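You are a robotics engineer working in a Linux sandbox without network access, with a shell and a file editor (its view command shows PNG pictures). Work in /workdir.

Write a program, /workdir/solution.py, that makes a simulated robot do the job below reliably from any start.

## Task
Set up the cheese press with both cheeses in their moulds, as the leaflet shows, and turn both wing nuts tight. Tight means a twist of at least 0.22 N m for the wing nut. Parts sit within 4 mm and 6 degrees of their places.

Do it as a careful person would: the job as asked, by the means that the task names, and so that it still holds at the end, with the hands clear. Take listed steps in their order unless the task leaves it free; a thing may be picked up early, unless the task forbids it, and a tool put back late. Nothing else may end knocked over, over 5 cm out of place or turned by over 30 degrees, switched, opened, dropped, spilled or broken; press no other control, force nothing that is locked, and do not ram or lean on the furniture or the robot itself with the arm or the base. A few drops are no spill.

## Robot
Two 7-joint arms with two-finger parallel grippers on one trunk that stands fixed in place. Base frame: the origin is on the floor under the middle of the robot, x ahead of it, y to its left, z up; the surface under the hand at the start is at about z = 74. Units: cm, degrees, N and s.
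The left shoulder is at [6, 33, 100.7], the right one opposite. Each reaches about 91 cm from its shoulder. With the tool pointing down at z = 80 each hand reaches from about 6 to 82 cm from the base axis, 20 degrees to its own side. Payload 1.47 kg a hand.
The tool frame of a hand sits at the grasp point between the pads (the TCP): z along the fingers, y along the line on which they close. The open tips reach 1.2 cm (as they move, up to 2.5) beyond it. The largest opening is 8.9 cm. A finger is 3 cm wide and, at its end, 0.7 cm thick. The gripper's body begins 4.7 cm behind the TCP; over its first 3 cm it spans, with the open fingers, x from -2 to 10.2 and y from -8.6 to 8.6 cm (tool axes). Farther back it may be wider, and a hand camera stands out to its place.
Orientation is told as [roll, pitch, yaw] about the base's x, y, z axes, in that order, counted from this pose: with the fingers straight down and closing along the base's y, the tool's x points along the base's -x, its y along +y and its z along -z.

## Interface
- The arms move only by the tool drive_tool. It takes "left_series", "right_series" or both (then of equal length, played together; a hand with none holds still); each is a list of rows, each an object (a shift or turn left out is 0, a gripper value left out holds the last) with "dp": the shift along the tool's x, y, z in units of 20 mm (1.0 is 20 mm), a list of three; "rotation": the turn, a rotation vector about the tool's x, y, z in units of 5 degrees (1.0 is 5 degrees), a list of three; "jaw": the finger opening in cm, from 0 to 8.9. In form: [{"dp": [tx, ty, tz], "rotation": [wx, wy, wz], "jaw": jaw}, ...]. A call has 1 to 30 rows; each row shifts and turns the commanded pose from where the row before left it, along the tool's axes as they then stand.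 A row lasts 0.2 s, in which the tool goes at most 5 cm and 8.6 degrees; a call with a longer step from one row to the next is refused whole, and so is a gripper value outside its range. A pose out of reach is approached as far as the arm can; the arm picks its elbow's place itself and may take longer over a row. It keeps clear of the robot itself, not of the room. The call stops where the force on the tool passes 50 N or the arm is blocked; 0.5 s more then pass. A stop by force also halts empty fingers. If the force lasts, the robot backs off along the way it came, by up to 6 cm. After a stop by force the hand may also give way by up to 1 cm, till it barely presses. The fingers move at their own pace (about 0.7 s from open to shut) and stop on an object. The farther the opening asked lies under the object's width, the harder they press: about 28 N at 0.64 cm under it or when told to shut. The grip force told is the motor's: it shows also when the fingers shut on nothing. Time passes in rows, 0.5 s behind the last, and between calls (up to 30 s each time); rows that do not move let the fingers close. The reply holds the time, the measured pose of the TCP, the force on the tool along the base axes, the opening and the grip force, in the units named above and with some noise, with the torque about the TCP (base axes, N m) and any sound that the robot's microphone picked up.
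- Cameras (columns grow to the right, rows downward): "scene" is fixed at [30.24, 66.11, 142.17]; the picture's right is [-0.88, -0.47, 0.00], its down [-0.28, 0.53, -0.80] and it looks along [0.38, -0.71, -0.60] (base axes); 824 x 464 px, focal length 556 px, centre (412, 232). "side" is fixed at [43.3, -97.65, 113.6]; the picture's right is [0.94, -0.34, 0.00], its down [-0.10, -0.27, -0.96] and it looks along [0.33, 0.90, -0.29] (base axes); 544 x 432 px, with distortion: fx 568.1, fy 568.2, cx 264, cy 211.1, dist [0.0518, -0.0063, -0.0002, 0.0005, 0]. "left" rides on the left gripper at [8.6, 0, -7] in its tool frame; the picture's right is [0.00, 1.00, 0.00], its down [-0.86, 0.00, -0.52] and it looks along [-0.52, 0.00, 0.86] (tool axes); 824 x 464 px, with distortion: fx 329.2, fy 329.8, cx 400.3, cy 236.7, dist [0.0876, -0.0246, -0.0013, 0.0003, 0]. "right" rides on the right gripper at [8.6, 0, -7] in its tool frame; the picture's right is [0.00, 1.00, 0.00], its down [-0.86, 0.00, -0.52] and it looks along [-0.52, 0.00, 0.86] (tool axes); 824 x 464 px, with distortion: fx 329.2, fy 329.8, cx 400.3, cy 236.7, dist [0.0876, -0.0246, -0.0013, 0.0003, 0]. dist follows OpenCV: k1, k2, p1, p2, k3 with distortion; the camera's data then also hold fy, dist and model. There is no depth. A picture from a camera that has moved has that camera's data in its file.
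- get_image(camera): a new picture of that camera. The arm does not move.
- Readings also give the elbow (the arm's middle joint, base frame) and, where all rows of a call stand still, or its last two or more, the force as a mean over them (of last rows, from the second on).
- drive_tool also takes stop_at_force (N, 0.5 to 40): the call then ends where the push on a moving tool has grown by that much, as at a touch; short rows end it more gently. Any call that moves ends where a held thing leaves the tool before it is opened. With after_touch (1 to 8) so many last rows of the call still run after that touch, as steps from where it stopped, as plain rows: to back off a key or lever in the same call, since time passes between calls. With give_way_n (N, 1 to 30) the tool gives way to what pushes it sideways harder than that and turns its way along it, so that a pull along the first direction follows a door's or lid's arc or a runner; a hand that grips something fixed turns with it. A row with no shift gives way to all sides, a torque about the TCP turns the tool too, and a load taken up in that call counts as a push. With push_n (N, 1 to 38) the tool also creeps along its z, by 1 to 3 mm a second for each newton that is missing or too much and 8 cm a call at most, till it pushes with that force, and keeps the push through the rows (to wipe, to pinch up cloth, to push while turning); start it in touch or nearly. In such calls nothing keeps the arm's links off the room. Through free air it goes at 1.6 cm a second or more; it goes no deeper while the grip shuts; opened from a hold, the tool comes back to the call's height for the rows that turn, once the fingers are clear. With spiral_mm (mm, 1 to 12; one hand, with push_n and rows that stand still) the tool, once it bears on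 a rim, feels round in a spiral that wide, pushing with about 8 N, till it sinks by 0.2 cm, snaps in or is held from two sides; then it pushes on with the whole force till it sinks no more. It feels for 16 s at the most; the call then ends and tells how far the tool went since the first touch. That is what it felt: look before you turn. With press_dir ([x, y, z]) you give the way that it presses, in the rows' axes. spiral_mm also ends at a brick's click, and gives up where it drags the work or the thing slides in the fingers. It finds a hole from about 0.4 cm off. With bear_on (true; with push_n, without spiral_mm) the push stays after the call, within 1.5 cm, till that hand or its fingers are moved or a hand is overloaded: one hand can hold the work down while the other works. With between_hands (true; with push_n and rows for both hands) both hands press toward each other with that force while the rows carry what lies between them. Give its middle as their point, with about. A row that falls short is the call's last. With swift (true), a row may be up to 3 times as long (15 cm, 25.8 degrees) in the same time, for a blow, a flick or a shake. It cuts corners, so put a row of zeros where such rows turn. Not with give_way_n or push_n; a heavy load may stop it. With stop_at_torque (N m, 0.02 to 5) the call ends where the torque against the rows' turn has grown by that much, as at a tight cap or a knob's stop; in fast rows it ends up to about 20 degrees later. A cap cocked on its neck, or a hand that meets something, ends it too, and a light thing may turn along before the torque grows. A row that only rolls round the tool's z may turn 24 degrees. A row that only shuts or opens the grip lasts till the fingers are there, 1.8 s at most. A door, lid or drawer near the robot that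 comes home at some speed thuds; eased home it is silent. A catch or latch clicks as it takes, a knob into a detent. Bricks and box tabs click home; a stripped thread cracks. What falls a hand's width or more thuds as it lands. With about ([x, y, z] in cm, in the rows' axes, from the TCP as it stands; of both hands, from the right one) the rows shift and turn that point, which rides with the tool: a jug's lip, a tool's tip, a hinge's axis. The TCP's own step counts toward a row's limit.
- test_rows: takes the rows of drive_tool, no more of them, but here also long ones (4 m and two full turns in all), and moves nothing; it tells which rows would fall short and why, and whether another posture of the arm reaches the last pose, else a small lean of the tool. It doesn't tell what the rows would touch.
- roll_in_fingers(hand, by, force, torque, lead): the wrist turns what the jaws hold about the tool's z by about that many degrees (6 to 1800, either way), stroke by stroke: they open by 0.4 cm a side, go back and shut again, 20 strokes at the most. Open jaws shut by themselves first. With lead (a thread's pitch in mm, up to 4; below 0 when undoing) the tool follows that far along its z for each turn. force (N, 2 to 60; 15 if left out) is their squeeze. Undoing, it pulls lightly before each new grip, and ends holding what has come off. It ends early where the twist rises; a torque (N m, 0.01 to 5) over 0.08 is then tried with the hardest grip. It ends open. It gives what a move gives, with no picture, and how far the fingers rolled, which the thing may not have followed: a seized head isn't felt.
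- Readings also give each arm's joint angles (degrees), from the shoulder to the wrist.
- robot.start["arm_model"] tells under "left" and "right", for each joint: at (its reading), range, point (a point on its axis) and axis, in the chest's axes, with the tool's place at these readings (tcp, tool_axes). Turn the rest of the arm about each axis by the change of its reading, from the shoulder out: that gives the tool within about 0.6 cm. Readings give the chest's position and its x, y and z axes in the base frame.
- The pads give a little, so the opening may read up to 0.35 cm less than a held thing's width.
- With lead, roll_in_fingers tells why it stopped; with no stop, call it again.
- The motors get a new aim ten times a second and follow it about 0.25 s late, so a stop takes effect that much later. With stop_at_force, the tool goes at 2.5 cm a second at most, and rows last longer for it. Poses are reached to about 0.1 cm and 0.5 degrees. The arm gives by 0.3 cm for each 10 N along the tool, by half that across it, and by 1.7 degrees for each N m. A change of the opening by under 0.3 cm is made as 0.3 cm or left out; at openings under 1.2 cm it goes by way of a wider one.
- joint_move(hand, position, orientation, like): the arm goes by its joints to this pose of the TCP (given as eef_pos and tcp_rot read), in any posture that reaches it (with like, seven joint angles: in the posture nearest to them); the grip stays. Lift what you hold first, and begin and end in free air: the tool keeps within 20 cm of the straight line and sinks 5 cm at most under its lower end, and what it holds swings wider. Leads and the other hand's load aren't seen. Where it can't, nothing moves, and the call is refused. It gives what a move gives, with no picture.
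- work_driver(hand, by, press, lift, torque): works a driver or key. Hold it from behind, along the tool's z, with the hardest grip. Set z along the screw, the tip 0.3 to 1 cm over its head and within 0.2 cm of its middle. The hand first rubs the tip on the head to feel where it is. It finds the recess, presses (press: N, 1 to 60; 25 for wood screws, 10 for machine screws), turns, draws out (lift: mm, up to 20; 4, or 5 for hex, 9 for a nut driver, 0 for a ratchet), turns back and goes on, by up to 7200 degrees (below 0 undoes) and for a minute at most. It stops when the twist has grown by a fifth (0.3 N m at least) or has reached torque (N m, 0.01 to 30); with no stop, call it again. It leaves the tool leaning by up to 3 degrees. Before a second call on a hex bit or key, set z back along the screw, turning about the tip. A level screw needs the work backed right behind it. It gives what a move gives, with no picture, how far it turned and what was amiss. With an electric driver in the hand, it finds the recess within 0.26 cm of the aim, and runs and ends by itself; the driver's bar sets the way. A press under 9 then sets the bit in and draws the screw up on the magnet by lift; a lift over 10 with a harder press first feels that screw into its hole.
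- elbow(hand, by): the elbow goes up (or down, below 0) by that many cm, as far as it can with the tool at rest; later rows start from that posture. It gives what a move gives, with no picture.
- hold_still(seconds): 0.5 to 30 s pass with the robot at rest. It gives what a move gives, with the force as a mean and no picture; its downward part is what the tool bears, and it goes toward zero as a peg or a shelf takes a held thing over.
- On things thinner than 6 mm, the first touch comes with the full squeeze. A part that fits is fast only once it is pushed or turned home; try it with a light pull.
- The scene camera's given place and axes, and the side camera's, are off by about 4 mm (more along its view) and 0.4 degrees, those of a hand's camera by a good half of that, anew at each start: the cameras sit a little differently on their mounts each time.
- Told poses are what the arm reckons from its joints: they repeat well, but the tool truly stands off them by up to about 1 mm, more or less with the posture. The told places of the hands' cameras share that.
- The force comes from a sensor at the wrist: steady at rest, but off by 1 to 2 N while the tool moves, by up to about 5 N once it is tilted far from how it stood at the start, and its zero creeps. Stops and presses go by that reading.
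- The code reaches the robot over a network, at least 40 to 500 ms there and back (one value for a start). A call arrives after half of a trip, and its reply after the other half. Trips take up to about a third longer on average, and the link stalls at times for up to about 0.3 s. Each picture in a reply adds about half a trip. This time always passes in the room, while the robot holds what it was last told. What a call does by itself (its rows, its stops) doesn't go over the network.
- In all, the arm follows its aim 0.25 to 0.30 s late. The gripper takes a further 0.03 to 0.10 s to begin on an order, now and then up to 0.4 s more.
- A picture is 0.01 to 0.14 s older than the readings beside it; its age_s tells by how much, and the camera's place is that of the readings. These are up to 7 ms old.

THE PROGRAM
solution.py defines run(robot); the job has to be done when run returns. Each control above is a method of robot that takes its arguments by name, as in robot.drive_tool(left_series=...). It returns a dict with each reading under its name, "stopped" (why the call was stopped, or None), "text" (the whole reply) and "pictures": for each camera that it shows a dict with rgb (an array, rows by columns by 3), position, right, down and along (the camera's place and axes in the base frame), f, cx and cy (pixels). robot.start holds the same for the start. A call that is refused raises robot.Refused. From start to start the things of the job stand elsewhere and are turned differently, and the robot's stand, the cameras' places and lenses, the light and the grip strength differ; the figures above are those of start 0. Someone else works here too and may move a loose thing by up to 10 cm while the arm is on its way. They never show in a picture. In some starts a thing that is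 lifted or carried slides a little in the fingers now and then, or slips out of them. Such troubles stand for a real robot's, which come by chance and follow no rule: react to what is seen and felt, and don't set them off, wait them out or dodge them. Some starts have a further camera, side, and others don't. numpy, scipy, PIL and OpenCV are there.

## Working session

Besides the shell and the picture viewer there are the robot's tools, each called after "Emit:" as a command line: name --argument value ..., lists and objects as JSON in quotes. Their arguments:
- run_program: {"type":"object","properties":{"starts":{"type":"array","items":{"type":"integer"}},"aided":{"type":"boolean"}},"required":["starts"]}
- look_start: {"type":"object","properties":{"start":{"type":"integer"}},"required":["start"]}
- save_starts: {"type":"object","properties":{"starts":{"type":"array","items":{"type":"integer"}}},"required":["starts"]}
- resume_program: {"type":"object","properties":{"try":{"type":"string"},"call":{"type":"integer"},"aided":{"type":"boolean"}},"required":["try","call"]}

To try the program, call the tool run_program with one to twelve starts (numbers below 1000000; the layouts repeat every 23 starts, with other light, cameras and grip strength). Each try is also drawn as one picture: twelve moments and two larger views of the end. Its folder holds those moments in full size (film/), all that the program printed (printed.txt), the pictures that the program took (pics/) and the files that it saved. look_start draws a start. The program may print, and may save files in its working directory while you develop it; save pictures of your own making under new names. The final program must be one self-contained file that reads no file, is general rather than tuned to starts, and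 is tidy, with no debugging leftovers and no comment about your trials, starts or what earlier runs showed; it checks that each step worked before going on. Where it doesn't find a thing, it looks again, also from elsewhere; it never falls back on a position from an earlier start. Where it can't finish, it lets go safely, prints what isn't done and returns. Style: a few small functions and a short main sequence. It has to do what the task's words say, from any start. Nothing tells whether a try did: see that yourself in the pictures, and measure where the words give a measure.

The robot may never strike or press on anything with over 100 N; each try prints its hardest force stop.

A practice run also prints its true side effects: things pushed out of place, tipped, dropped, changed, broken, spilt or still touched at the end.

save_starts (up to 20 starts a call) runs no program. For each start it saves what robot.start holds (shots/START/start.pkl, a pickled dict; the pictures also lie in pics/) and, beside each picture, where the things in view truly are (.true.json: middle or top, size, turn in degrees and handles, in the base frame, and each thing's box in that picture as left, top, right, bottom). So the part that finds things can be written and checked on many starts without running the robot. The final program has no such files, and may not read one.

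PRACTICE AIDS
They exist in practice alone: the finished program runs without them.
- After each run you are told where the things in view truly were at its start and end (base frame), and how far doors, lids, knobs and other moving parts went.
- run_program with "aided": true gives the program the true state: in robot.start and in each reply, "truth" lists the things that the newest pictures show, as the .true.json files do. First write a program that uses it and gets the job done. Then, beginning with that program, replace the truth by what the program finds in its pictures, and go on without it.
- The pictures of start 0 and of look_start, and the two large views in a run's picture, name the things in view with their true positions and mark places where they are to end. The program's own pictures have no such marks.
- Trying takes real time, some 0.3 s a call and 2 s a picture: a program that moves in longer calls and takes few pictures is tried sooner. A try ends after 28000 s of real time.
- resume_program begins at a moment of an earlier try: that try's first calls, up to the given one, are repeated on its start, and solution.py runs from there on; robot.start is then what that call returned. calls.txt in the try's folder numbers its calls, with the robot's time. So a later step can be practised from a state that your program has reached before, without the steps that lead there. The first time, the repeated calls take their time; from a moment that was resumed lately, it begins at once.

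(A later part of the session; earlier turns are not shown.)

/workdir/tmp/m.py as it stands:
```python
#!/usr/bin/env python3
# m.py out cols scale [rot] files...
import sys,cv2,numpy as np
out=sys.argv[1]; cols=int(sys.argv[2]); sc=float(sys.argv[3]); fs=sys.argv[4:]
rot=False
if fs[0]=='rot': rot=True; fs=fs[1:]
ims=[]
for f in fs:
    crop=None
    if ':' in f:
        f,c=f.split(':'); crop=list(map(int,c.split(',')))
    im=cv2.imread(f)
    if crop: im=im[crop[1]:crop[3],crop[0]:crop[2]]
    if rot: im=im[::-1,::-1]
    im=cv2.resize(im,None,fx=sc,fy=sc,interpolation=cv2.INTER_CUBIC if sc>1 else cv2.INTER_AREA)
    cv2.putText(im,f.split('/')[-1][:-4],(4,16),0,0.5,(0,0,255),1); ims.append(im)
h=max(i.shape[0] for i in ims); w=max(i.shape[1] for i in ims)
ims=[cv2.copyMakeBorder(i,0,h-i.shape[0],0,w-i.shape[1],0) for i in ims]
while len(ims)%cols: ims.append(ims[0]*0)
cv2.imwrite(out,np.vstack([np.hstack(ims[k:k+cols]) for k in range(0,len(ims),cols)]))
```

Emit:
run_program --starts '[0]' --aided true

```text
start 0: the program ran to its end; ended at 64 s after 51 calls; force stops 0; side effects: cp nut1 is still touched; picture: runs/007_start0/film.png
truly, at the start (base frame, cm): press bed middle [67.9, -11.1, 82.4], turned 87.0 degrees; drain board middle [50.1, -3.7, 76.8], turned -9.0 degrees; cheese mould middle [73.0, 11.3, 77.7], turned 93.0 degrees; small round cheese middle [64.0, 11.5, 76.7], turned -90.0 degrees; follower middle [74.5, -29.5, 77.3], turned -90.0 degrees; cheese mould middle [81.7, 26.1, 77.7], turned -3.0 degrees; small round cheese middle [63.1, 28.0, 76.7], turned -120.0 degrees; follower middle [63.8, -30.8, 77.3], turned -68.0 degrees; press bar middle [77.5, -41.0, 75.7], turned -17.0 degrees; wing nut middle [46.5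, 6.9, 74.9], turned -31.0 degrees; wing nut middle [53.2, -24.6, 75.8], turned 83.0 degrees; cheese press parts board middle [65.5, -9.5, 74.4], turned -90.0 degrees
truly, at the end (base frame, cm): press bed middle [67.2, -9.3, 82.4], turned 84.0 degrees; drain board middle [50.1, -3.7, 76.8], turned -9.0 degrees; cheese mould middle [73.0, 11.3, 77.7], turned 93.0 degrees; small round cheese middle [64.0, 11.5, 76.7], turned -90.0 degrees; follower middle [74.5, -29.5, 77.3], turned -90.0 degrees; cheese mould middle [81.7, 26.1, 77.7], turned -3.0 degrees; small round cheese middle [63.1, 28.0, 76.7], turned -120.0 degrees; follower middle [63.8, -30.8, 77.3], turned -68.0 degrees; press bar middle [77.5, -41.0, 75.7], turned -17.0 degrees; wing nut middle [46.5, 6.9, 74.9], turned -31.0 degrees; wing nut middle [65.9, -20.9, 90.5], turned -50.0 degrees; cheese press parts board middle [65.5, -9.5, 74.4], turned -90.0 degrees; cheese press leaflet middle [93.0, -9.8, 87.3], turned -89.0 degrees
.0 [-1.4, -0.3, 4.7] [0.01, 0.14, 0.01] [([67.3, -22.7, 90.6], 71.0, 0)] []
[9.6, 32.2, 0.0, 80.1, 0.1, 67.8, 119.6]
back 43.8 [67.34, -22.62, 92.07] [-0.1, 0.0, 98.2] 1.76 27.8 [-0.3, 2.4, 4.0] [-0.01, 0.05, -0.85] [([67.3, -22.7, 90.6], 74.0, 0)] []
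back 44.9 [67.68, -23.74, 91.87] [-0.6, 0.8, 127.8] 2.85 28.1 [4.5, -9.6, 0.6] [0.02, -0.32, -0.75] [([67.4, -22.7, 90.6], 75.0, 0)] []
back 46.1 [67.78, -23.78, 91.78] [-0.4, 1.0, 158.9] 3.08 28.1 [6.9, -10.8, 2.3] [0.31, -0.25, -0.22] [([66.5, -22.6, 90.6], 73.0, 0)] []
back 47.5 [67.58, -22.71, 91.56] [0.4, 0.5, -174.0] 0.0 23.2 [1.5, -0.9, 0.6] [0.05, 0.06, 0.0] [([65.2, -22.7, 90.6], 68.0, 0)] ['stopped in row 2 (right hand): the held thing left the tool; the commanded pose is now the measured one']
back 48.6 [67.62, -22.92, 91.06] [0.4, 0.1, -144.1] 0.0 22.1 [0.5, -0.6, -0.1] [0.05, 0.08, 0.0] [([65.2, -22.7, 90.5], 53.0, 0)] []
back 49.7 [67.55, -22.74, 90.61] [0.5, 0.0, -113.8] 0.0 22.2 [0.4, -0.4, 0.0] [0.07, 0.05, 0.0] [([65.2, -22.7, 90.5], 52.0, 0)] []
back 50.9 [67.55, -22.69, 90.21] [0.3, -0.3, -83.9] 0.0 22.9 [-0.2, 0.2, -0.2] [0.0, -0.02, 0.01] [([65.2, -22.7, 90.5], 52.0, 0)] []
back 52.0 [67.54, -22.87, 89.68] [0.0, -0.4, -54.0] 0.0 23.4 [0.7, -1.2, -0.5] [0.09, -0.04, 0.01] [([65.2, -22.7, 90.5], 53.0, 0)] []
turn 53.2 [67.6, -23.03, 89.44] [0.3, -0.3, -84.5] 0.0 22.9 [-0.2, -4.1, 2.2] [0.17, 0.02, 0.06] [([65.2, -22.7, 90.6], 60.0, 0)] []
turn 54.3 [67.6, -22.59, 89.16] [0.5, -0.3, -114.1] 0.0 22.6 [1.4, -0.2, 1.1] [-0.03, 0.08, 0.01] [([65.2, -22.7, 90.6], 84.0, 0)] []
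turn 55.5 [67.72, -22.91, 89.17] [0.4, 0.5, -144.1] 0.0 22.3 [-0.5, -2.5, 6.8] [0.02, 0.13, 0.06] [([65.2, -22.7, 90.6], 86.0, 0)] []
turn 56.6 [67.64, -22.7, 88.83] [0.3, 0.3, -174.1] 0.0 22.4 [2.5, -0.5, 0.9] [0.03, 0.09, 0.0] [([65.2, -22.7, 90.6], 119.0, 0)] []
turn 57.8 [67.73, -22.93, 88.53] [-0.1, 0.5, 156.0] 0.0 23.1 [2.8, -2.0, 1.1] [0.02, 0.09, 0.03] [([65.2, -22.7, 90.6], 101.0, 0)] []
turn 58.9 [67.82, -23.47, 88.44] [-0.3, 0.3, 125.9] 0.0 22.6 [3.0, -8.5, 3.3] [0.23, 0.14, 0.17] [([65.2, -22.7, 90.5], 74.0, 0)] []
turn 60.0 [67.67, -23.61, 88.45] [-0.3, 0.1, 95.9] 0.0 22.5 [-2.6, -10.5, 6.6] [0.36, 0.11, 0.31] [([65.6, -21.7, 90.5], 47.0, 0)] []
turn 61.2 [67.48, -23.62, 88.44] [-0.4, -0.2, 65.9] 0.0 22.8 [-5.2, -10.8, 5.6] [0.48, 0.08, 0.28] [([66.6, -20.9, 90.5], 17.0, 0)] []
open 63.4 [67.49, -24.11, 88.24] [-0.4, 0.0, 66.1] 5.58 0.2 [-1.0, -6.5, -0.9] [0.13, 0.06, 0.18] [([65.9, -20.9, 90.5], -50.0, 0)] []
```

```bash
cd /workdir; R=$(ls -d runs/* | tail -1); cut -c1-260 $R/printed.txt | grep -v -E '^go|^STOP' | head -22; P=$R/pics;  python3 tmp/m.py tmp/a.png 4 1.2 $(for f in $(ls $P/*png | grep -v /000 | grep right); do echo $f:230,180,570,440; done)
```

```text
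low 8.1 [54.3, -24.76, 77.23] [0.2, 0.1, 172.9] 6.01 0.1 [0.8, 0.1, 0.5] [-0.02, 0.1, 0.0] [([53.2, -24.6, 75.8], 83.0, 90)] []
touch 9.6 [54.28, -24.75, 77.09] [0.2, 0.1, 172.9] 6.01 0.1 [0.4, -0.4, 0.5] [0.05, 0.05, 0.0] [([53.2, -24.7, 75.8], 83.0, 90)] ["stopped in row 4 (right hand): the force on the tool changed by as much as was asked; the commanded pose now lies on the row's li
up 10.6 [54.26, -24.73, 77.39] [0.2, 0.1, 172.9] 6.01 0.0 [0.2, -0.1, 0.0] [0.03, 0.03, 0.0] [([53.2, -24.8, 75.8], 83.0, 90)] []
grip 12.8 [54.27, -24.78, 77.42] [-0.1, -0.1, 173.4] 4.52 27.3 [0.1, -0.3, 0.0] [0.05, -0.01, -0.01] [([53.2, -24.7, 75.8], 84.0, 90)] []
lift 14.3 [54.27, -24.79, 83.34] [-0.1, 0.2, 172.7] 4.52 27.5 [0.1, -0.1, -0.4] [0.01, 0.0, 0.0] [([53.2, -24.7, 81.7], 83.0, 90)] []
turned 18.4 [51.3, -25.0, 83.96] [0.4, 68.0, 173.2] 4.52 27.7 [-0.6, -1.0, 0.6] [0.06, 0.13, 0.17] [([52.4, -25.2, 82.3], 98.0, 22)] []
down 21.8 [51.44, -24.93, 77.95] [-0.2, 68.1, 172.7] 4.52 27.8 [-0.4, -1.0, 1.5] [0.05, 0.18, 0.16] [([52.5, -25.1, 76.3], 98.0, 22)] ["stopped in row 6 (right hand): the force on the tool changed by as much as was asked; the commanded pose now lies on the row
[ 51.35248632 -24.96911584  77.96451432]
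open 23.2 [51.44, -24.92, 77.95] [-0.3, 68.1, 172.7] 5.97 0.1 [-0.4, -0.8, 1.2] [0.04, 0.17, 0.14] [([52.0, -25.2, 76.1], 103.0, 0)] []
away 24.6 [51.34, -24.99, 87.99] [0.6, 67.7, 173.6] 5.97 0.1 [-0.5, -0.8, 0.6] [0.03, 0.1, 0.13] [([52.0, -25.2, 76.1], 103.0, 0)] []
regrip 32.2 [51.9, -25.14, 77.67] [0.2, 0.0, 102.8] 1.79 28.0 [0.2, -0.1, 0.5] [0.03, 0.01, 0.0] [([51.8, -25.2, 76.1], 103.0, 0)] []
over 36.0 [67.35, -22.7, 93.77] [0.1, 0.0, 69.9] 1.79 27.9 [0.8, -0.1, -0.1] [0.02, 0.12, 0.0] [([67.3, -22.7, 92.2], 71.0, 1)] []
on 40.6 [67.36, -22.63, 92.19] [0.2, 0.0, 69.9] 1.79 28.0 [0.3, -0.1, 0.4] [0.05, 0.06, 0.0] [([67.3, -22.7, 90.6], 71.0, 0)] ["stopped in row 18 (right hand): the force on the tool changed by as much as was asked; the commanded pose now lies on the row's line
push 42.6 [67.36, -22.63, 92.18] [0.1, 0.0, 69.9] 1.79 28.0 [-1.4, -0.3, 4.7] [0.01, 0.14, 0.01] [([67.3, -22.7, 90.6], 71.0, 0)] []
[9.6, 32.2, 0.0, 80.1, 0.1, 67.8, 119.6]
back 43.8 [67.34, -22.62, 92.07] [-0.1, 0.0, 98.2] 1.76 27.8 [-0.3, 2.4, 4.0] [-0.01, 0.05, -0.85] [([67.3, -22.7, 90.6], 74.0, 0)] []
back 44.9 [67.68, -23.74, 91.87] [-0.6, 0.8, 127.8] 2.85 28.1 [4.5, -9.6, 0.6] [0.02, -0.32, -0.75] [([67.4, -22.7, 90.6], 75.0, 0)] []
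back 46.1 [67.78, -23.78, 91.78] [-0.4, 1.0, 158.9] 3.08 28.1 [6.9, -10.8, 2.3] [0.31, -0.25, -0.22] [([66.5, -22.6, 90.6], 73.0, 0)] []
back 47.5 [67.58, -22.71, 91.56] [0.4, 0.5, -174.0] 0.0 23.2 [1.5, -0.9, 0.6] [0.05, 0.06, 0.0] [([65.2, -22.7, 90.6], 68.0, 0)] ['stopped in row 2 (right hand): the held thing left the tool; the commanded pose is now the measured one']
back 48.6 [67.62, -22.92, 91.06] [0.4, 0.1, -144.1] 0.0 22.1 [0.5, -0.6, -0.1] [0.05, 0.08, 0.0] [([65.2, -22.7, 90.5], 53.0, 0)] []
back 49.7 [67.55, -22.74, 90.61] [0.5, 0.0, -113.8] 0.0 22.2 [0.4, -0.4, 0.0] [0.07, 0.05, 0.0] [([65.2, -22.7, 90.5], 52.0, 0)] []
back 50.9 [67.55, -22.69, 90.21] [0.3, -0.3, -83.9] 0.0 22.9 [-0.2, 0.2, -0.2] [0.0, -0.02, 0.01] [([65.2, -22.7, 90.5], 52.0, 0)] []
```

View /workdir/tmp/a.png

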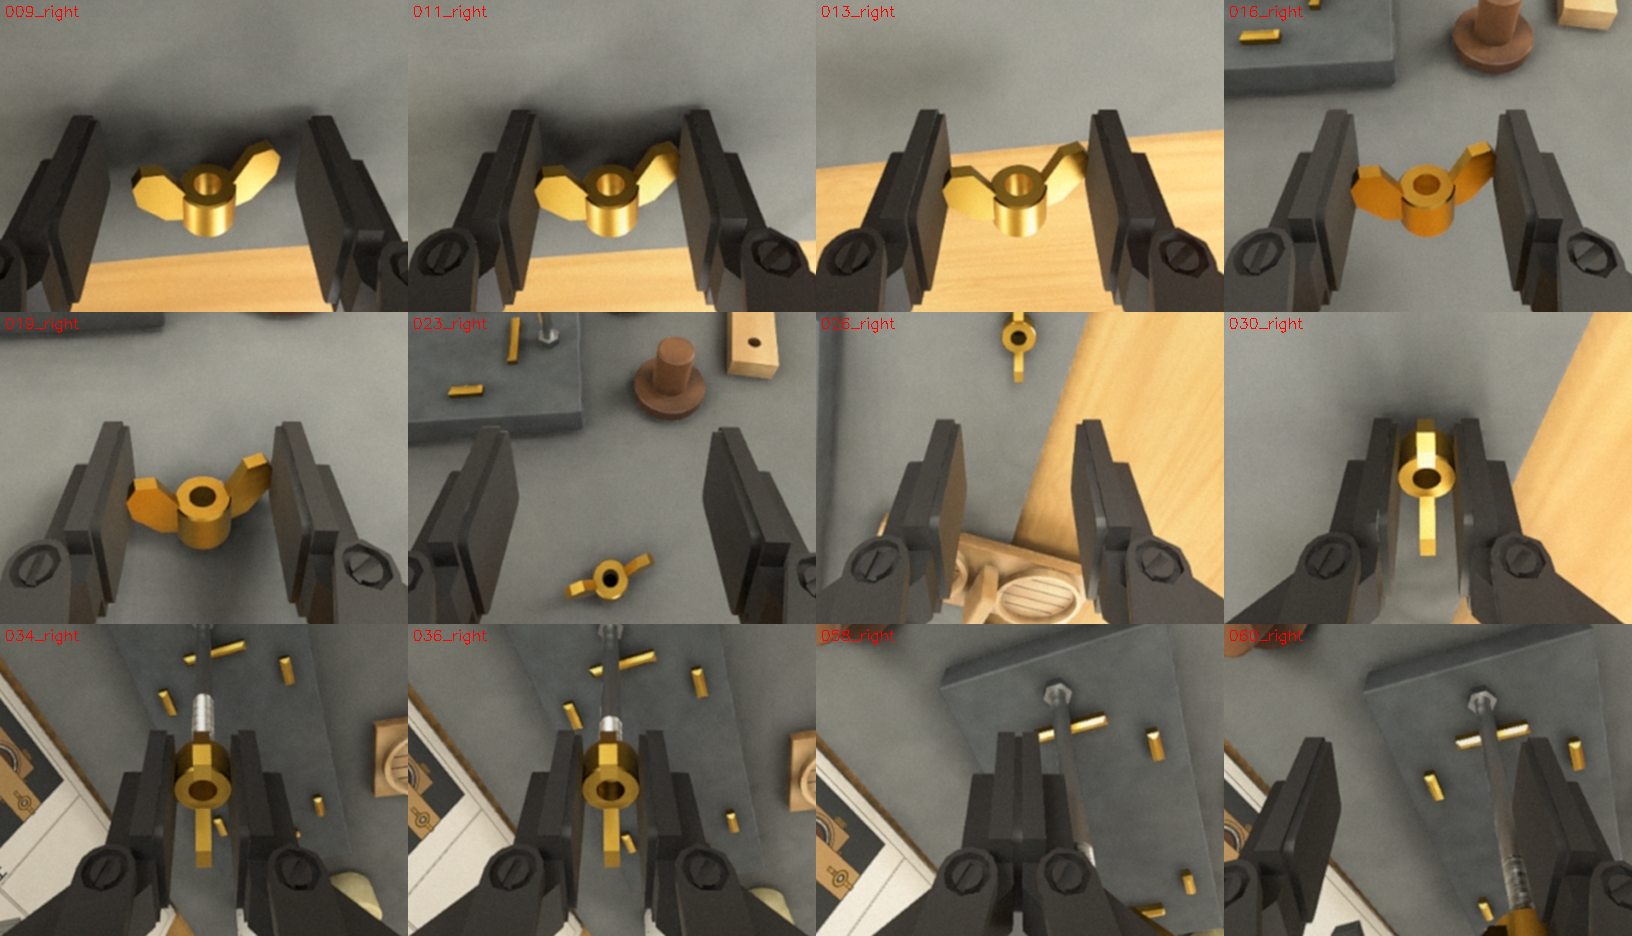

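```bash
cd /workdir; sed -n 28,36p runs/007_start0/calls.txt; cat dev/base1.py > solution.py; cat >> solution.py <<'E'
def run(robot):
    h='right'
    class B: last=robot.start
    b=B
    def show(tag):
        r=b.last; n=[(t['centre'],t['yaw'],t['tilt']) for t in r['truth'] if t['name']=='wing nut' and t['centre'][1]<-10]
        print(tag,r['time'],r[h+'_eef_pos'],r[h+'_tcp_rot'],r[h+'_finger_gap'],r[h+'_contact_force'],r[h+'_ft_torque'],n,r[h+'_joint angles'][6], [l[:90] for l in r['text'].split('\n') if not l.startswith(('time','left','right','chest'))])
    def rows(rs,**kw): b.last=robot.drive_tool(right_series=rs,**kw)
    show('start'); print(robot.start.keys())
    rows([{'jaw':5.6}]); show('open')
    rows([{'rotation':[0,0,-4.5]}]*8); show('back')
    for k in range(14):
        rows([{'jaw':0 if k<2 else 2.2}]); show('shut')
        if k<2:
            for i in range(4): rows([{'rotation':[0,0,4.5]}]*2,push_n=3); show('turn')
        else:
            rows([{'rotation':[0,0,4.5]}]*8,stop_at_torque=.2); show('fork')
            if b.last['stopped']: break
        rows([{'jaw':5.6}]+[{'rotation':[0,0,-4.5]}]*8)
E
```

```text
28 36.2 s get_image
29 40.6 s drive_tool
30 40.8 s get_image
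31 42.6 s drive_tool
32 43.8 s drive_tool
33 44.9 s drive_tool
34 46.1 s drive_tool
35 47.5 s drive_tool
36 48.6 s drive_tool
```

Emit:
resume_program --try "007_start0" --call 31 --aided true

```text
start 0: the program ran to its end; ended at 136 s after 46 calls; force stops 0; side effects: cp nut1 is still touched; picture: runs/008_start0/film.png
truly, at the start (base frame, cm): press bed middle [67.9, -11.1, 82.4], turned 87.0 degrees; drain board middle [50.1, -3.7, 76.8], turned -9.0 degrees; cheese mould middle [73.0, 11.3, 77.7], turned 93.0 degrees; small round cheese middle [64.0, 11.5, 76.7], turned -90.0 degrees; follower middle [74.5, -29.5, 77.3], turned -90.0 degrees; cheese mould middle [81.7, 26.1, 77.7], turned -3.0 degrees; small round cheese middle [63.1, 28.0, 76.7], turned -120.0 degrees; follower middle [63.8, -30.8, 77.3], turned -68.0 degrees; press bar middle [77.5, -41.0, 75.7], turned -17.0 degrees; wing nut middle [46.5, 6.9, 74.9], turned -31.0 degrees; wing nut middle [53.2, -24.6, 75.8], turned 83.0 degrees; cheese press parts board middle [65.5, -9.5, 74.4], turned -90.0 degrees
truly, at the end (base frame, cm): press bed middle [68.0, -11.6, 82.4], turned 82.0 degrees; drain board middle [50.1, -3.7, 76.8], turned -9.0 degrees; cheese mould middle [73.0, 11.3, 77.7], turned 93.0 degrees; small round cheese middle [64.0, 11.5, 76.7], turned -90.0 degrees; follower middle [74.5, -29.5, 77.3], turned -90.0 degrees; cheese mould middle [81.7, 26.1, 77.7], turned -3.0 degrees; small round cheese middle [63.1, 28.0, 76.7], turned -120.0 degrees; follower middle [63.8, -30.8, 77.3], turned -68.0 degrees; press bar middle [77.5, -41.0, 75.7], turned -17.0 degrees; wing nut middle [46.5, 6.9, 74.9], turned -31.0 degrees; wing nut middle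 [66.5, -23.1, 89.8], turned 66.0 degrees; cheese press parts board middle [65.5, -9.5, 74.4], turned -90.0 degrees; cheese press leaflet middle [93.0, -9.8, 87.3], turned -89.0 degrees
 [-0.3, -0.1, -0.1] [0.02, 0.04, 0.0] [([67.3, -22.7, 90.3], 100.0, 0)] -52.1 []
fork 83.1 [67.37, -22.69, 91.42] [-0.1, -0.1, 69.7] 2.26 [-0.1, 0.4, -0.2] [-0.01, 0.07, 0.03] [([67.3, -22.7, 90.3], -80.0, 0)] 117.9 []
shut 87.5 [67.37, -22.67, 91.44] [0.1, 0.0, -109.8] 2.15 [0.4, -0.4, 0.2] [0.07, 0.04, 0.01] [([67.3, -22.7, 90.3], -80.0, 0)] -51.8 []
fork 89.9 [67.37, -22.71, 91.46] [-0.1, -0.2, 70.1] 2.18 [0.3, -0.6, 0.0] [-0.04, 0.04, 0.03] [([67.3, -22.7, 90.2], 100.0, 0)] 117.1 []
shut 94.2 [67.36, -22.64, 91.43] [0.1, 0.0, -110.0] 2.18 [0.6, 0.0, -0.3] [-0.01, 0.07, 0.01] [([67.3, -22.7, 90.2], 100.0, 0)] -51.8 []
fork 96.5 [67.37, -22.68, 91.45] [-0.1, -0.1, 70.0] 2.18 [-0.6, -0.5, -0.1] [0.04, 0.01, 0.03] [([67.3, -22.7, 90.1], -80.0, 0)] 117.9 []
shut 101.2 [67.37, -22.66, 91.44] [0.0, 0.0, -109.9] 2.18 [-0.3, -0.1, 0.2] [0.0, 0.02, 0.0] [([67.3, -22.7, 90.1], -80.0, 0)] -52.2 []
fork 104.1 [67.36, -22.67, 91.47] [-0.1, -0.2, 70.1] 2.22 [0.0, 0.3, -0.5] [-0.02, 0.05, 0.02] [([67.3, -22.7, 90.1], 100.0, 0)] 117.3 []
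shut 108.3 [67.35, -22.68, 91.49] [0.2, 0.0, -110.0] 2.22 [0.6, 0.0, 0.4] [-0.02, 0.02, 0.01] [([67.3, -22.7, 90.1], 100.0, 0)] -51.8 []
fork 110.7 [67.37, -22.69, 91.45] [-0.1, -0.1, 69.9] 2.22 [0.9, -0.7, 0.2] [-0.01, 0.02, 0.03] [([67.3, -22.7, 90.0], -80.0, 0)] 118.2 []
shut 114.7 [67.37, -22.68, 91.51] [0.0, 0.0, -109.8] 2.22 [0.5, 0.2, 0.4] [-0.04, 0.03, 0.01] [([67.3, -22.7, 90.0], -80.0, 0)] -52.2 []
fork 117.0 [67.39, -22.72, 91.48] [0.0, -0.1, 69.8] 2.26 [0.6, 0.3, -0.5] [-0.01, 0.04, 0.04] [([67.3, -22.7, 89.9], 100.0, 0)] 117.8 []
shut 121.2 [67.38, -22.67, 91.53] [0.2, 0.0, -109.9] 2.15 [0.1, 0.3, 0.2] [-0.03, 0.07, 0.0] [([67.3, -22.7, 89.9], 99.0, 0)] -51.6 []
fork 123.5 [67.38, -22.68, 91.49] [0.0, -0.1, 69.7] 2.18 [-0.5, -0.1, 0.2] [0.01, 0.07, 0.04] [([67.3, -22.7, 89.9], -81.0, 0)] 117.6 []
shut 127.7 [67.38, -22.68, 91.44] [0.0, -0.1, -110.0] 2.18 [0.6, 0.1, 0.3] [-0.01, 0.1, 0.0] [([67.3, -22.7, 89.9], -81.0, 0)] -51.9 []
fork 130.4 [67.37, -22.67, 91.47] [-0.1, 0.2, 69.8] 2.18 [0.0, 0.0, -0.5] [0.05, 0.02, 0.04] [([67.3, -22.7, 89.8], 100.0, 0)] 118.1 []
shut 134.7 [67.35, -22.71, 91.5] [0.1, -0.1, -110.0] 2.18 [0.8, -0.2, -0.4] [0.01, 0.0, 0.02] [([67.3, -22.7, 89.8], 100.0, 0)] -51.5 []
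fork 135.9 [67.23, -22.39, 91.47] [-0.2, 0.0, -136.9] 2.22 [-1.9, 3.5, 0.0] [0.13, 0.11, 0.04] [([66.5, -23.1, 89.8], 66.0, 0)] -26.4 ['stopped in row 3 (right hand): the torque grew by the amount asked; the commanded pose is ']
```

```bash
cd /workdir; R=$(ls -d runs/* | tail -1); echo $R; cut -c1-460 $R/printed.txt | head -20
```

```text
runs/008_start0
start 42.6 [67.35, -22.65, 92.16] [0.1, 0.0, 69.9] 1.79 [-1.4, -0.3, 4.7] [0.01, 0.14, 0.01] [([67.3, -22.7, 90.6], 71.0, 0)] 119.6 []
dict_keys(['stopped', 'text', 'time', 'left_eef_pos', 'left_tcp_rot', 'left_contact_force', 'left_mean force', 'left_ft_torque', 'left_finger_gap', 'left_grasp_force', 'left_joint angles', 'left_elbow', 'right_eef_pos', 'right_tcp_rot', 'right_contact_force', 'right_mean force', 'right_ft_torque', 'right_finger_gap', 'right_grasp_force', 'right_joint angles', 'right_elbow', "right joints allow a turn about the tool's z of", 'chest position', 'chest axes', 
open 44.4 [67.35, -22.65, 92.16] [0.2, 0.0, 69.9] 5.62 [0.5, -0.3, 0.0] [0.04, 0.08, 0.01] [([67.3, -22.7, 90.6], 71.0, 0)] 119.6 []
back 46.9 [67.33, -22.67, 91.9] [0.3, 0.0, -110.0] 5.62 [0.1, -0.5, -0.3] [0.07, 0.02, 0.0] [([67.3, -22.7, 90.6], 71.0, 0)] -49.9 []
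shut 48.2 [67.33, -22.66, 91.87] [0.3, 0.0, -110.1] 1.79 [0.7, -0.5, -0.2] [0.05, 0.04, -0.01] [([67.3, -22.7, 90.6], 71.0, 0)] -49.9 []
turn 49.4 [67.31, -22.63, 91.86] [0.2, 0.1, -155.0] 1.79 [-1.7, -0.2, 3.3] [-0.02, 0.07, 0.03] [([67.3, -22.7, 90.5], 26.0, 0)] -7.9 []
turn 50.6 [67.3, -22.6, 91.82] [-0.3, 0.0, 160.0] 1.79 [-2.4, 0.2, 3.3] [0.09, 0.06, 0.03] [([67.3, -22.7, 90.5], -18.0, 0)] 34.0 []
turn 51.8 [67.33, -22.57, 91.8] [0.0, -0.2, 115.0] 1.79 [-1.1, 1.4, 2.5] [0.03, 0.04, 0.0] [([67.3, -22.7, 90.5], -63.0, 0)] 76.3 []
turn 53.0 [67.35, -22.57, 91.78] [-0.2, -0.3, 69.8] 1.79 [0.8, 3.3, 2.1] [0.06, 0.06, 0.03] [([67.3, -22.7, 90.5], -108.0, 0)] 118.9 []
shut 57.9 [67.35, -22.64, 91.69] [0.1, -0.1, -109.9] 1.79 [-0.1, -0.8, 0.2] [0.12, 0.04, 0.0] [([67.3, -22.7, 90.5], -108.0, 0)] -50.7 []
turn 59.1 [67.34, -22.63, 91.67] [0.0, 0.0, -155.1] 1.79 [-1.5, -0.2, 3.0] [-0.06, 0.07, 0.04] [([67.3, -22.7, 90.5], -153.0, 0)] -8.5 []
turn 60.3 [67.34, -22.61, 91.66] [0.0, 0.0, 159.9] 1.79 [-2.5, 0.8, 2.9] [0.02, 0.04, 0.04] [([67.3, -22.7, 90.5], 162.0, 0)] 33.7 []
turn 61.5 [67.35, -22.6, 91.64] [-0.1, -0.1, 115.0] 1.79 [-2.0, 1.0, 3.2] [-0.02, 0.11, 0.04] [([67.3, -22.7, 90.4], 117.0, 0)] 75.8 []
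turn 62.7 [67.36, -22.6, 91.61] [0.0, -0.2, 70.0] 1.79 [-1.0, 1.4, 1.9] [0.06, 0.04, 0.03] [([67.3, -22.7, 90.4], 72.0, 0)] 118.0 []
shut 67.0 [67.29, -22.7, 91.54] [0.0, 0.0, -110.0] 2.18 [-0.1, 0.0, -0.2] [-0.01, -0.01, 0.0] [([67.3, -22.7, 90.4], 72.0, 0)] -52.1 []
fork 69.5 [67.37, -22.68, 91.46] [-0.2, 0.1, 70.0] 2.22 [0.1, -0.1, -0.1] [0.03, 0.06, 0.02] [([67.3, -22.7, 90.4], -80.0, 0)] 117.7 []
shut 73.8 [67.37, -22.67, 91.48] [0.1, 0.0, -109.9] 2.18 [-0.1, 0.0, 0.0] [0.01, 0.01, 0.0] [([67.3, -22.7, 90.4], -80.0, 0)] -51.6 []
fork 76.1 [67.37, -22.7, 91.44] [-0.1, 0.0, 69.9] 2.22 [0.1, -0.1, 0.2] [0.04, 0.05, 0.03] [([67.3, -22.7, 90.3], 100.0, 0)] 118.2 []
shut 80.8 [67.38, -22.69, 91.46] [0.1, 0.0, -109.9] 2.22 [-0.3, -0.1, -0.1] [0.02, 0.04, 0.0] [([67.3, -22.7, 90.3], 100.0, 0)] -52.1 []
fork 83.1 [67.37, -22.69, 91.42] [-0.1, -0.1, 69.7] 2.26 [-0.1, 0.4, -0.2] [-0.01, 0.07, 0.03] [([67.3, -22.7, 90.3], -80.0, 0)] 117.9 []
```

```bash
cd /workdir; ls; ls dev tmp runs; cat dev/base1.py; cat tmp/cam.py
```

```text
dev
pics
runs
shots
solution.py
start0
tmp
dev:
base0.py
base1.py

runs:
003_start0
004_start0
005_start0
006_start0
007_start0
008_start0

tmp:
a.png
b.png
ba.py
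cal0.pkl
cam.py
fitdim.py
lay.txt
m.py
mont.py
scene0.png
scene1.png
scene2.png
scene3.png
t1.py
t2.py
t3.py
t4.py
import numpy as np, cv2, pickle
from scipy.spatial.transform import Rotation as Rot
DOWN=np.diag([-1.,1.,-1.])
def rpy(r,p,y): return Rot.from_euler('xyz',[r,p,y],degrees=True).as_matrix()@DOWN
def to_rpy(R): return Rot.from_matrix(R@DOWN).as_euler('xyz',degrees=True)
def turn(axis,deg): return cv2.Rodrigues(np.radians(deg)*np.asarray(axis,float))[0]
X,Y,Z=np.eye(3)
def T(az,t,spin=0): return turn(Z,az)@turn(Y,-t)@turn(Z,180+spin)@DOWN
class Kin:
    def __init__(s,model,chest):
        s.at=np.array(model['at']); s.lim=np.array(model['range']); s.pt=np.array(model['point'])+chest
        s.ax=np.array(model['axis']); s.ax/=np.linalg.norm(s.ax,axis=1)[:,None]
        s.tcp=np.array(model['tcp'])+chest; s.R=np.array(model['tool_axes']).T
    def fk(s,q):
        R=np.eye(3); t=np.zeros(3); P=[];A=[]
        for p,a,d in zip(s.pt,s.ax,q-s.at):
            P.append(R@p+t); A.append(R@a); Q=turn(a,d); t=t+R@(p-Q@p); R=R@Q
        return R@s.tcp+t,R@s.R,np.array(P),np.array(A)
    def ik(s,p,R,q0=None):
        if q0 is None:
            best=None
            side=-s.ax[0][2]; d=p-s.pt[0]; az=np.degrees(np.arctan2(d[1],d[0]))
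            for j7 in (0,-120,120):
                q=s.ik(p,R,np.array([-side*az,15,0,100,0,50,j7],float))
                if q is not None and (best is None or abs(q[2])+abs(q[4])<abs(best[2])+abs(best[4])): best=q
            return best
        q=q0.copy()
        for it in range(60):
            pp,RR,P,A=s.fk(q)
            e=np.r_[p-pp,20*cv2.Rodrigues(R@RR.T)[0].ravel()]
            if np.linalg.norm(e)<0.02: return q
            J=np.vstack([np.cross(A,pp-P).T,20*A.T])*np.array([1,1,.3,1,1,1,1])
            dq=np.degrees(J.T@np.linalg.solve(J@J.T+np.eye(6)*1.0,e))*np.array([1,1,.3,1,1,1,1])
            q=q+dq*min(1,25/abs(dq).max()); q=np.clip(q,s.lim[:,0]+3,s.lim[:,1]-3); q[3]=max(q[3],27)
        return None
class Bot:
    def __init__(s,robot):
        s.r=robot; s.last=robot.start
        s.kin={h:Kin(robot.start['arm_model'][h],np.array(robot.start['chest position'])) for h in('left','right')}
    def pose(s,h):
        return np.array(s.last[h+'_eef_pos'],float), rpy(*s.last[h+'_tcp_rot'])
    def rows(s,h,p,R,step=4.5,astep=8.0,jaw=None):
        p0,R0=s.pose(h)
        if R is None: R=R0
        rv=Rot.from_matrix(R0.T@R).as_rotvec()
        n=max(1,int(np.ceil(max(np.linalg.norm(p-p0)/step,np.degrees(np.linalg.norm(rv))/astep))))
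        out=[]
        for i in range(n):
            Ri=R0@Rot.from_rotvec(rv*i/n).as_matrix()
            row={'dp':list(map(float,Ri.T@(p-p0)/n/2)),'rotation':list(map(float,np.degrees(rv)/n/5))}
            if jaw is not None: row['jaw']=jaw
            out.append(row)
        return out
    def move(s,h,p,R=None,step=4.5,astep=8.0,jaw=None,**kw):
        rows=s.rows(h,np.array(p,float),R,step,astep,jaw)
        for i in range(0,len(rows),30):
            s.last=s.r.drive_tool(**{h+'_series':rows[i:i+30]},**kw)
            if s.last['stopped']: print('STOP',s.last['stopped']); break
        return s.last
    def go(s,h,p,R):
        p=np.array(p,float); q=s.kin[h].ik(p,R)
        if q is None: print('no ik',h,p,to_rpy(R)); return False
        try: s.last=s.r.joint_move(hand=h,position=list(map(float,p)),orientation=list(map(float,to_rpy(R))),like=list(map(float,q)))
        except s.r.Refused as e: print('refused',h,p,to_rpy(R).round(),q.round(),e); return False
        pp,RR=s.pose(h)
        print('go',h,s.last['time'],(pp-p).round(2),np.degrees(cv2.Rodrigues(RR@R.T)[0].ravel()).round(1),q.round(),s.last[h+'_joint angles'],s.last['stopped'])
        return True
    def jaw(s,h,j):
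        s.last=s.r.drive_tool(**{h+'_series':[{'jaw':j}]}); return s.last
    def pic(s,cam):
        r=s.r.get_image(camera=cam); return r['pictures'][cam]
import sys; sys.path.insert(0,'/workdir/dev')
from base1 import *
def proj(p,Pw):
    Rc=np.array([p['right'],p['down'],p['along']]); q=(np.asarray(Pw)-p['position'])@Rc.T
    x=q[...,0]/q[...,2]; y=q[...,1]/q[...,2]; r2=x*x+y*y
    k1,k2,p1,p2,k3=p.get('dist',np.zeros(5)); g=1+k1*r2+k2*r2*r2
    xd=x*g+2*p1*x*y+p2*(r2+2*x*x); yd=y*g+p1*(r2+2*y*y)+2*p2*x*y
    return np.stack([p['f']*xd+p['cx'],p.get('fy',p['f'])*yd+p['cy']],-1)
def rect(p,o,u,v,ur,vr,s=30,grid=True):
    a=np.arange(ur[0],ur[1],1/s); b=np.arange(vr[0],vr[1],1/s); A,B=np.meshgrid(a,b)
    uv=proj(p,o+A[...,None]*u+B[...,None]*v).astype(np.float32)
    im=cv2.remap(p['rgb'][:,:,::-1].copy(),uv[...,0],uv[...,1],cv2.INTER_CUBIC)
    if grid:
        ov=im.copy()
        for i in range(int(np.ceil(ur[0])),int(ur[1])+1):
            x=int(round((i-ur[0])*s)); cv2.line(ov,(x,0),(x,2000),(0,255,255) if i%5==0 else (255,100,0),1); cv2.putText(im,str(i),(x+2,12),0,.35,(0,0,255))
        for i in range(int(np.ceil(vr[0])),int(vr[1])+1):
            x=int(round((i-vr[0])*s)); cv2.line(ov,(0,x),(2000,x),(0,255,255) if i%5==0 else (255,100,0),1); cv2.putText(im,str(i),(2,x-2),0,.35,(0,0,255))
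        im=cv2.addWeighted(im,.7,ov,.3,0)
    return im
```

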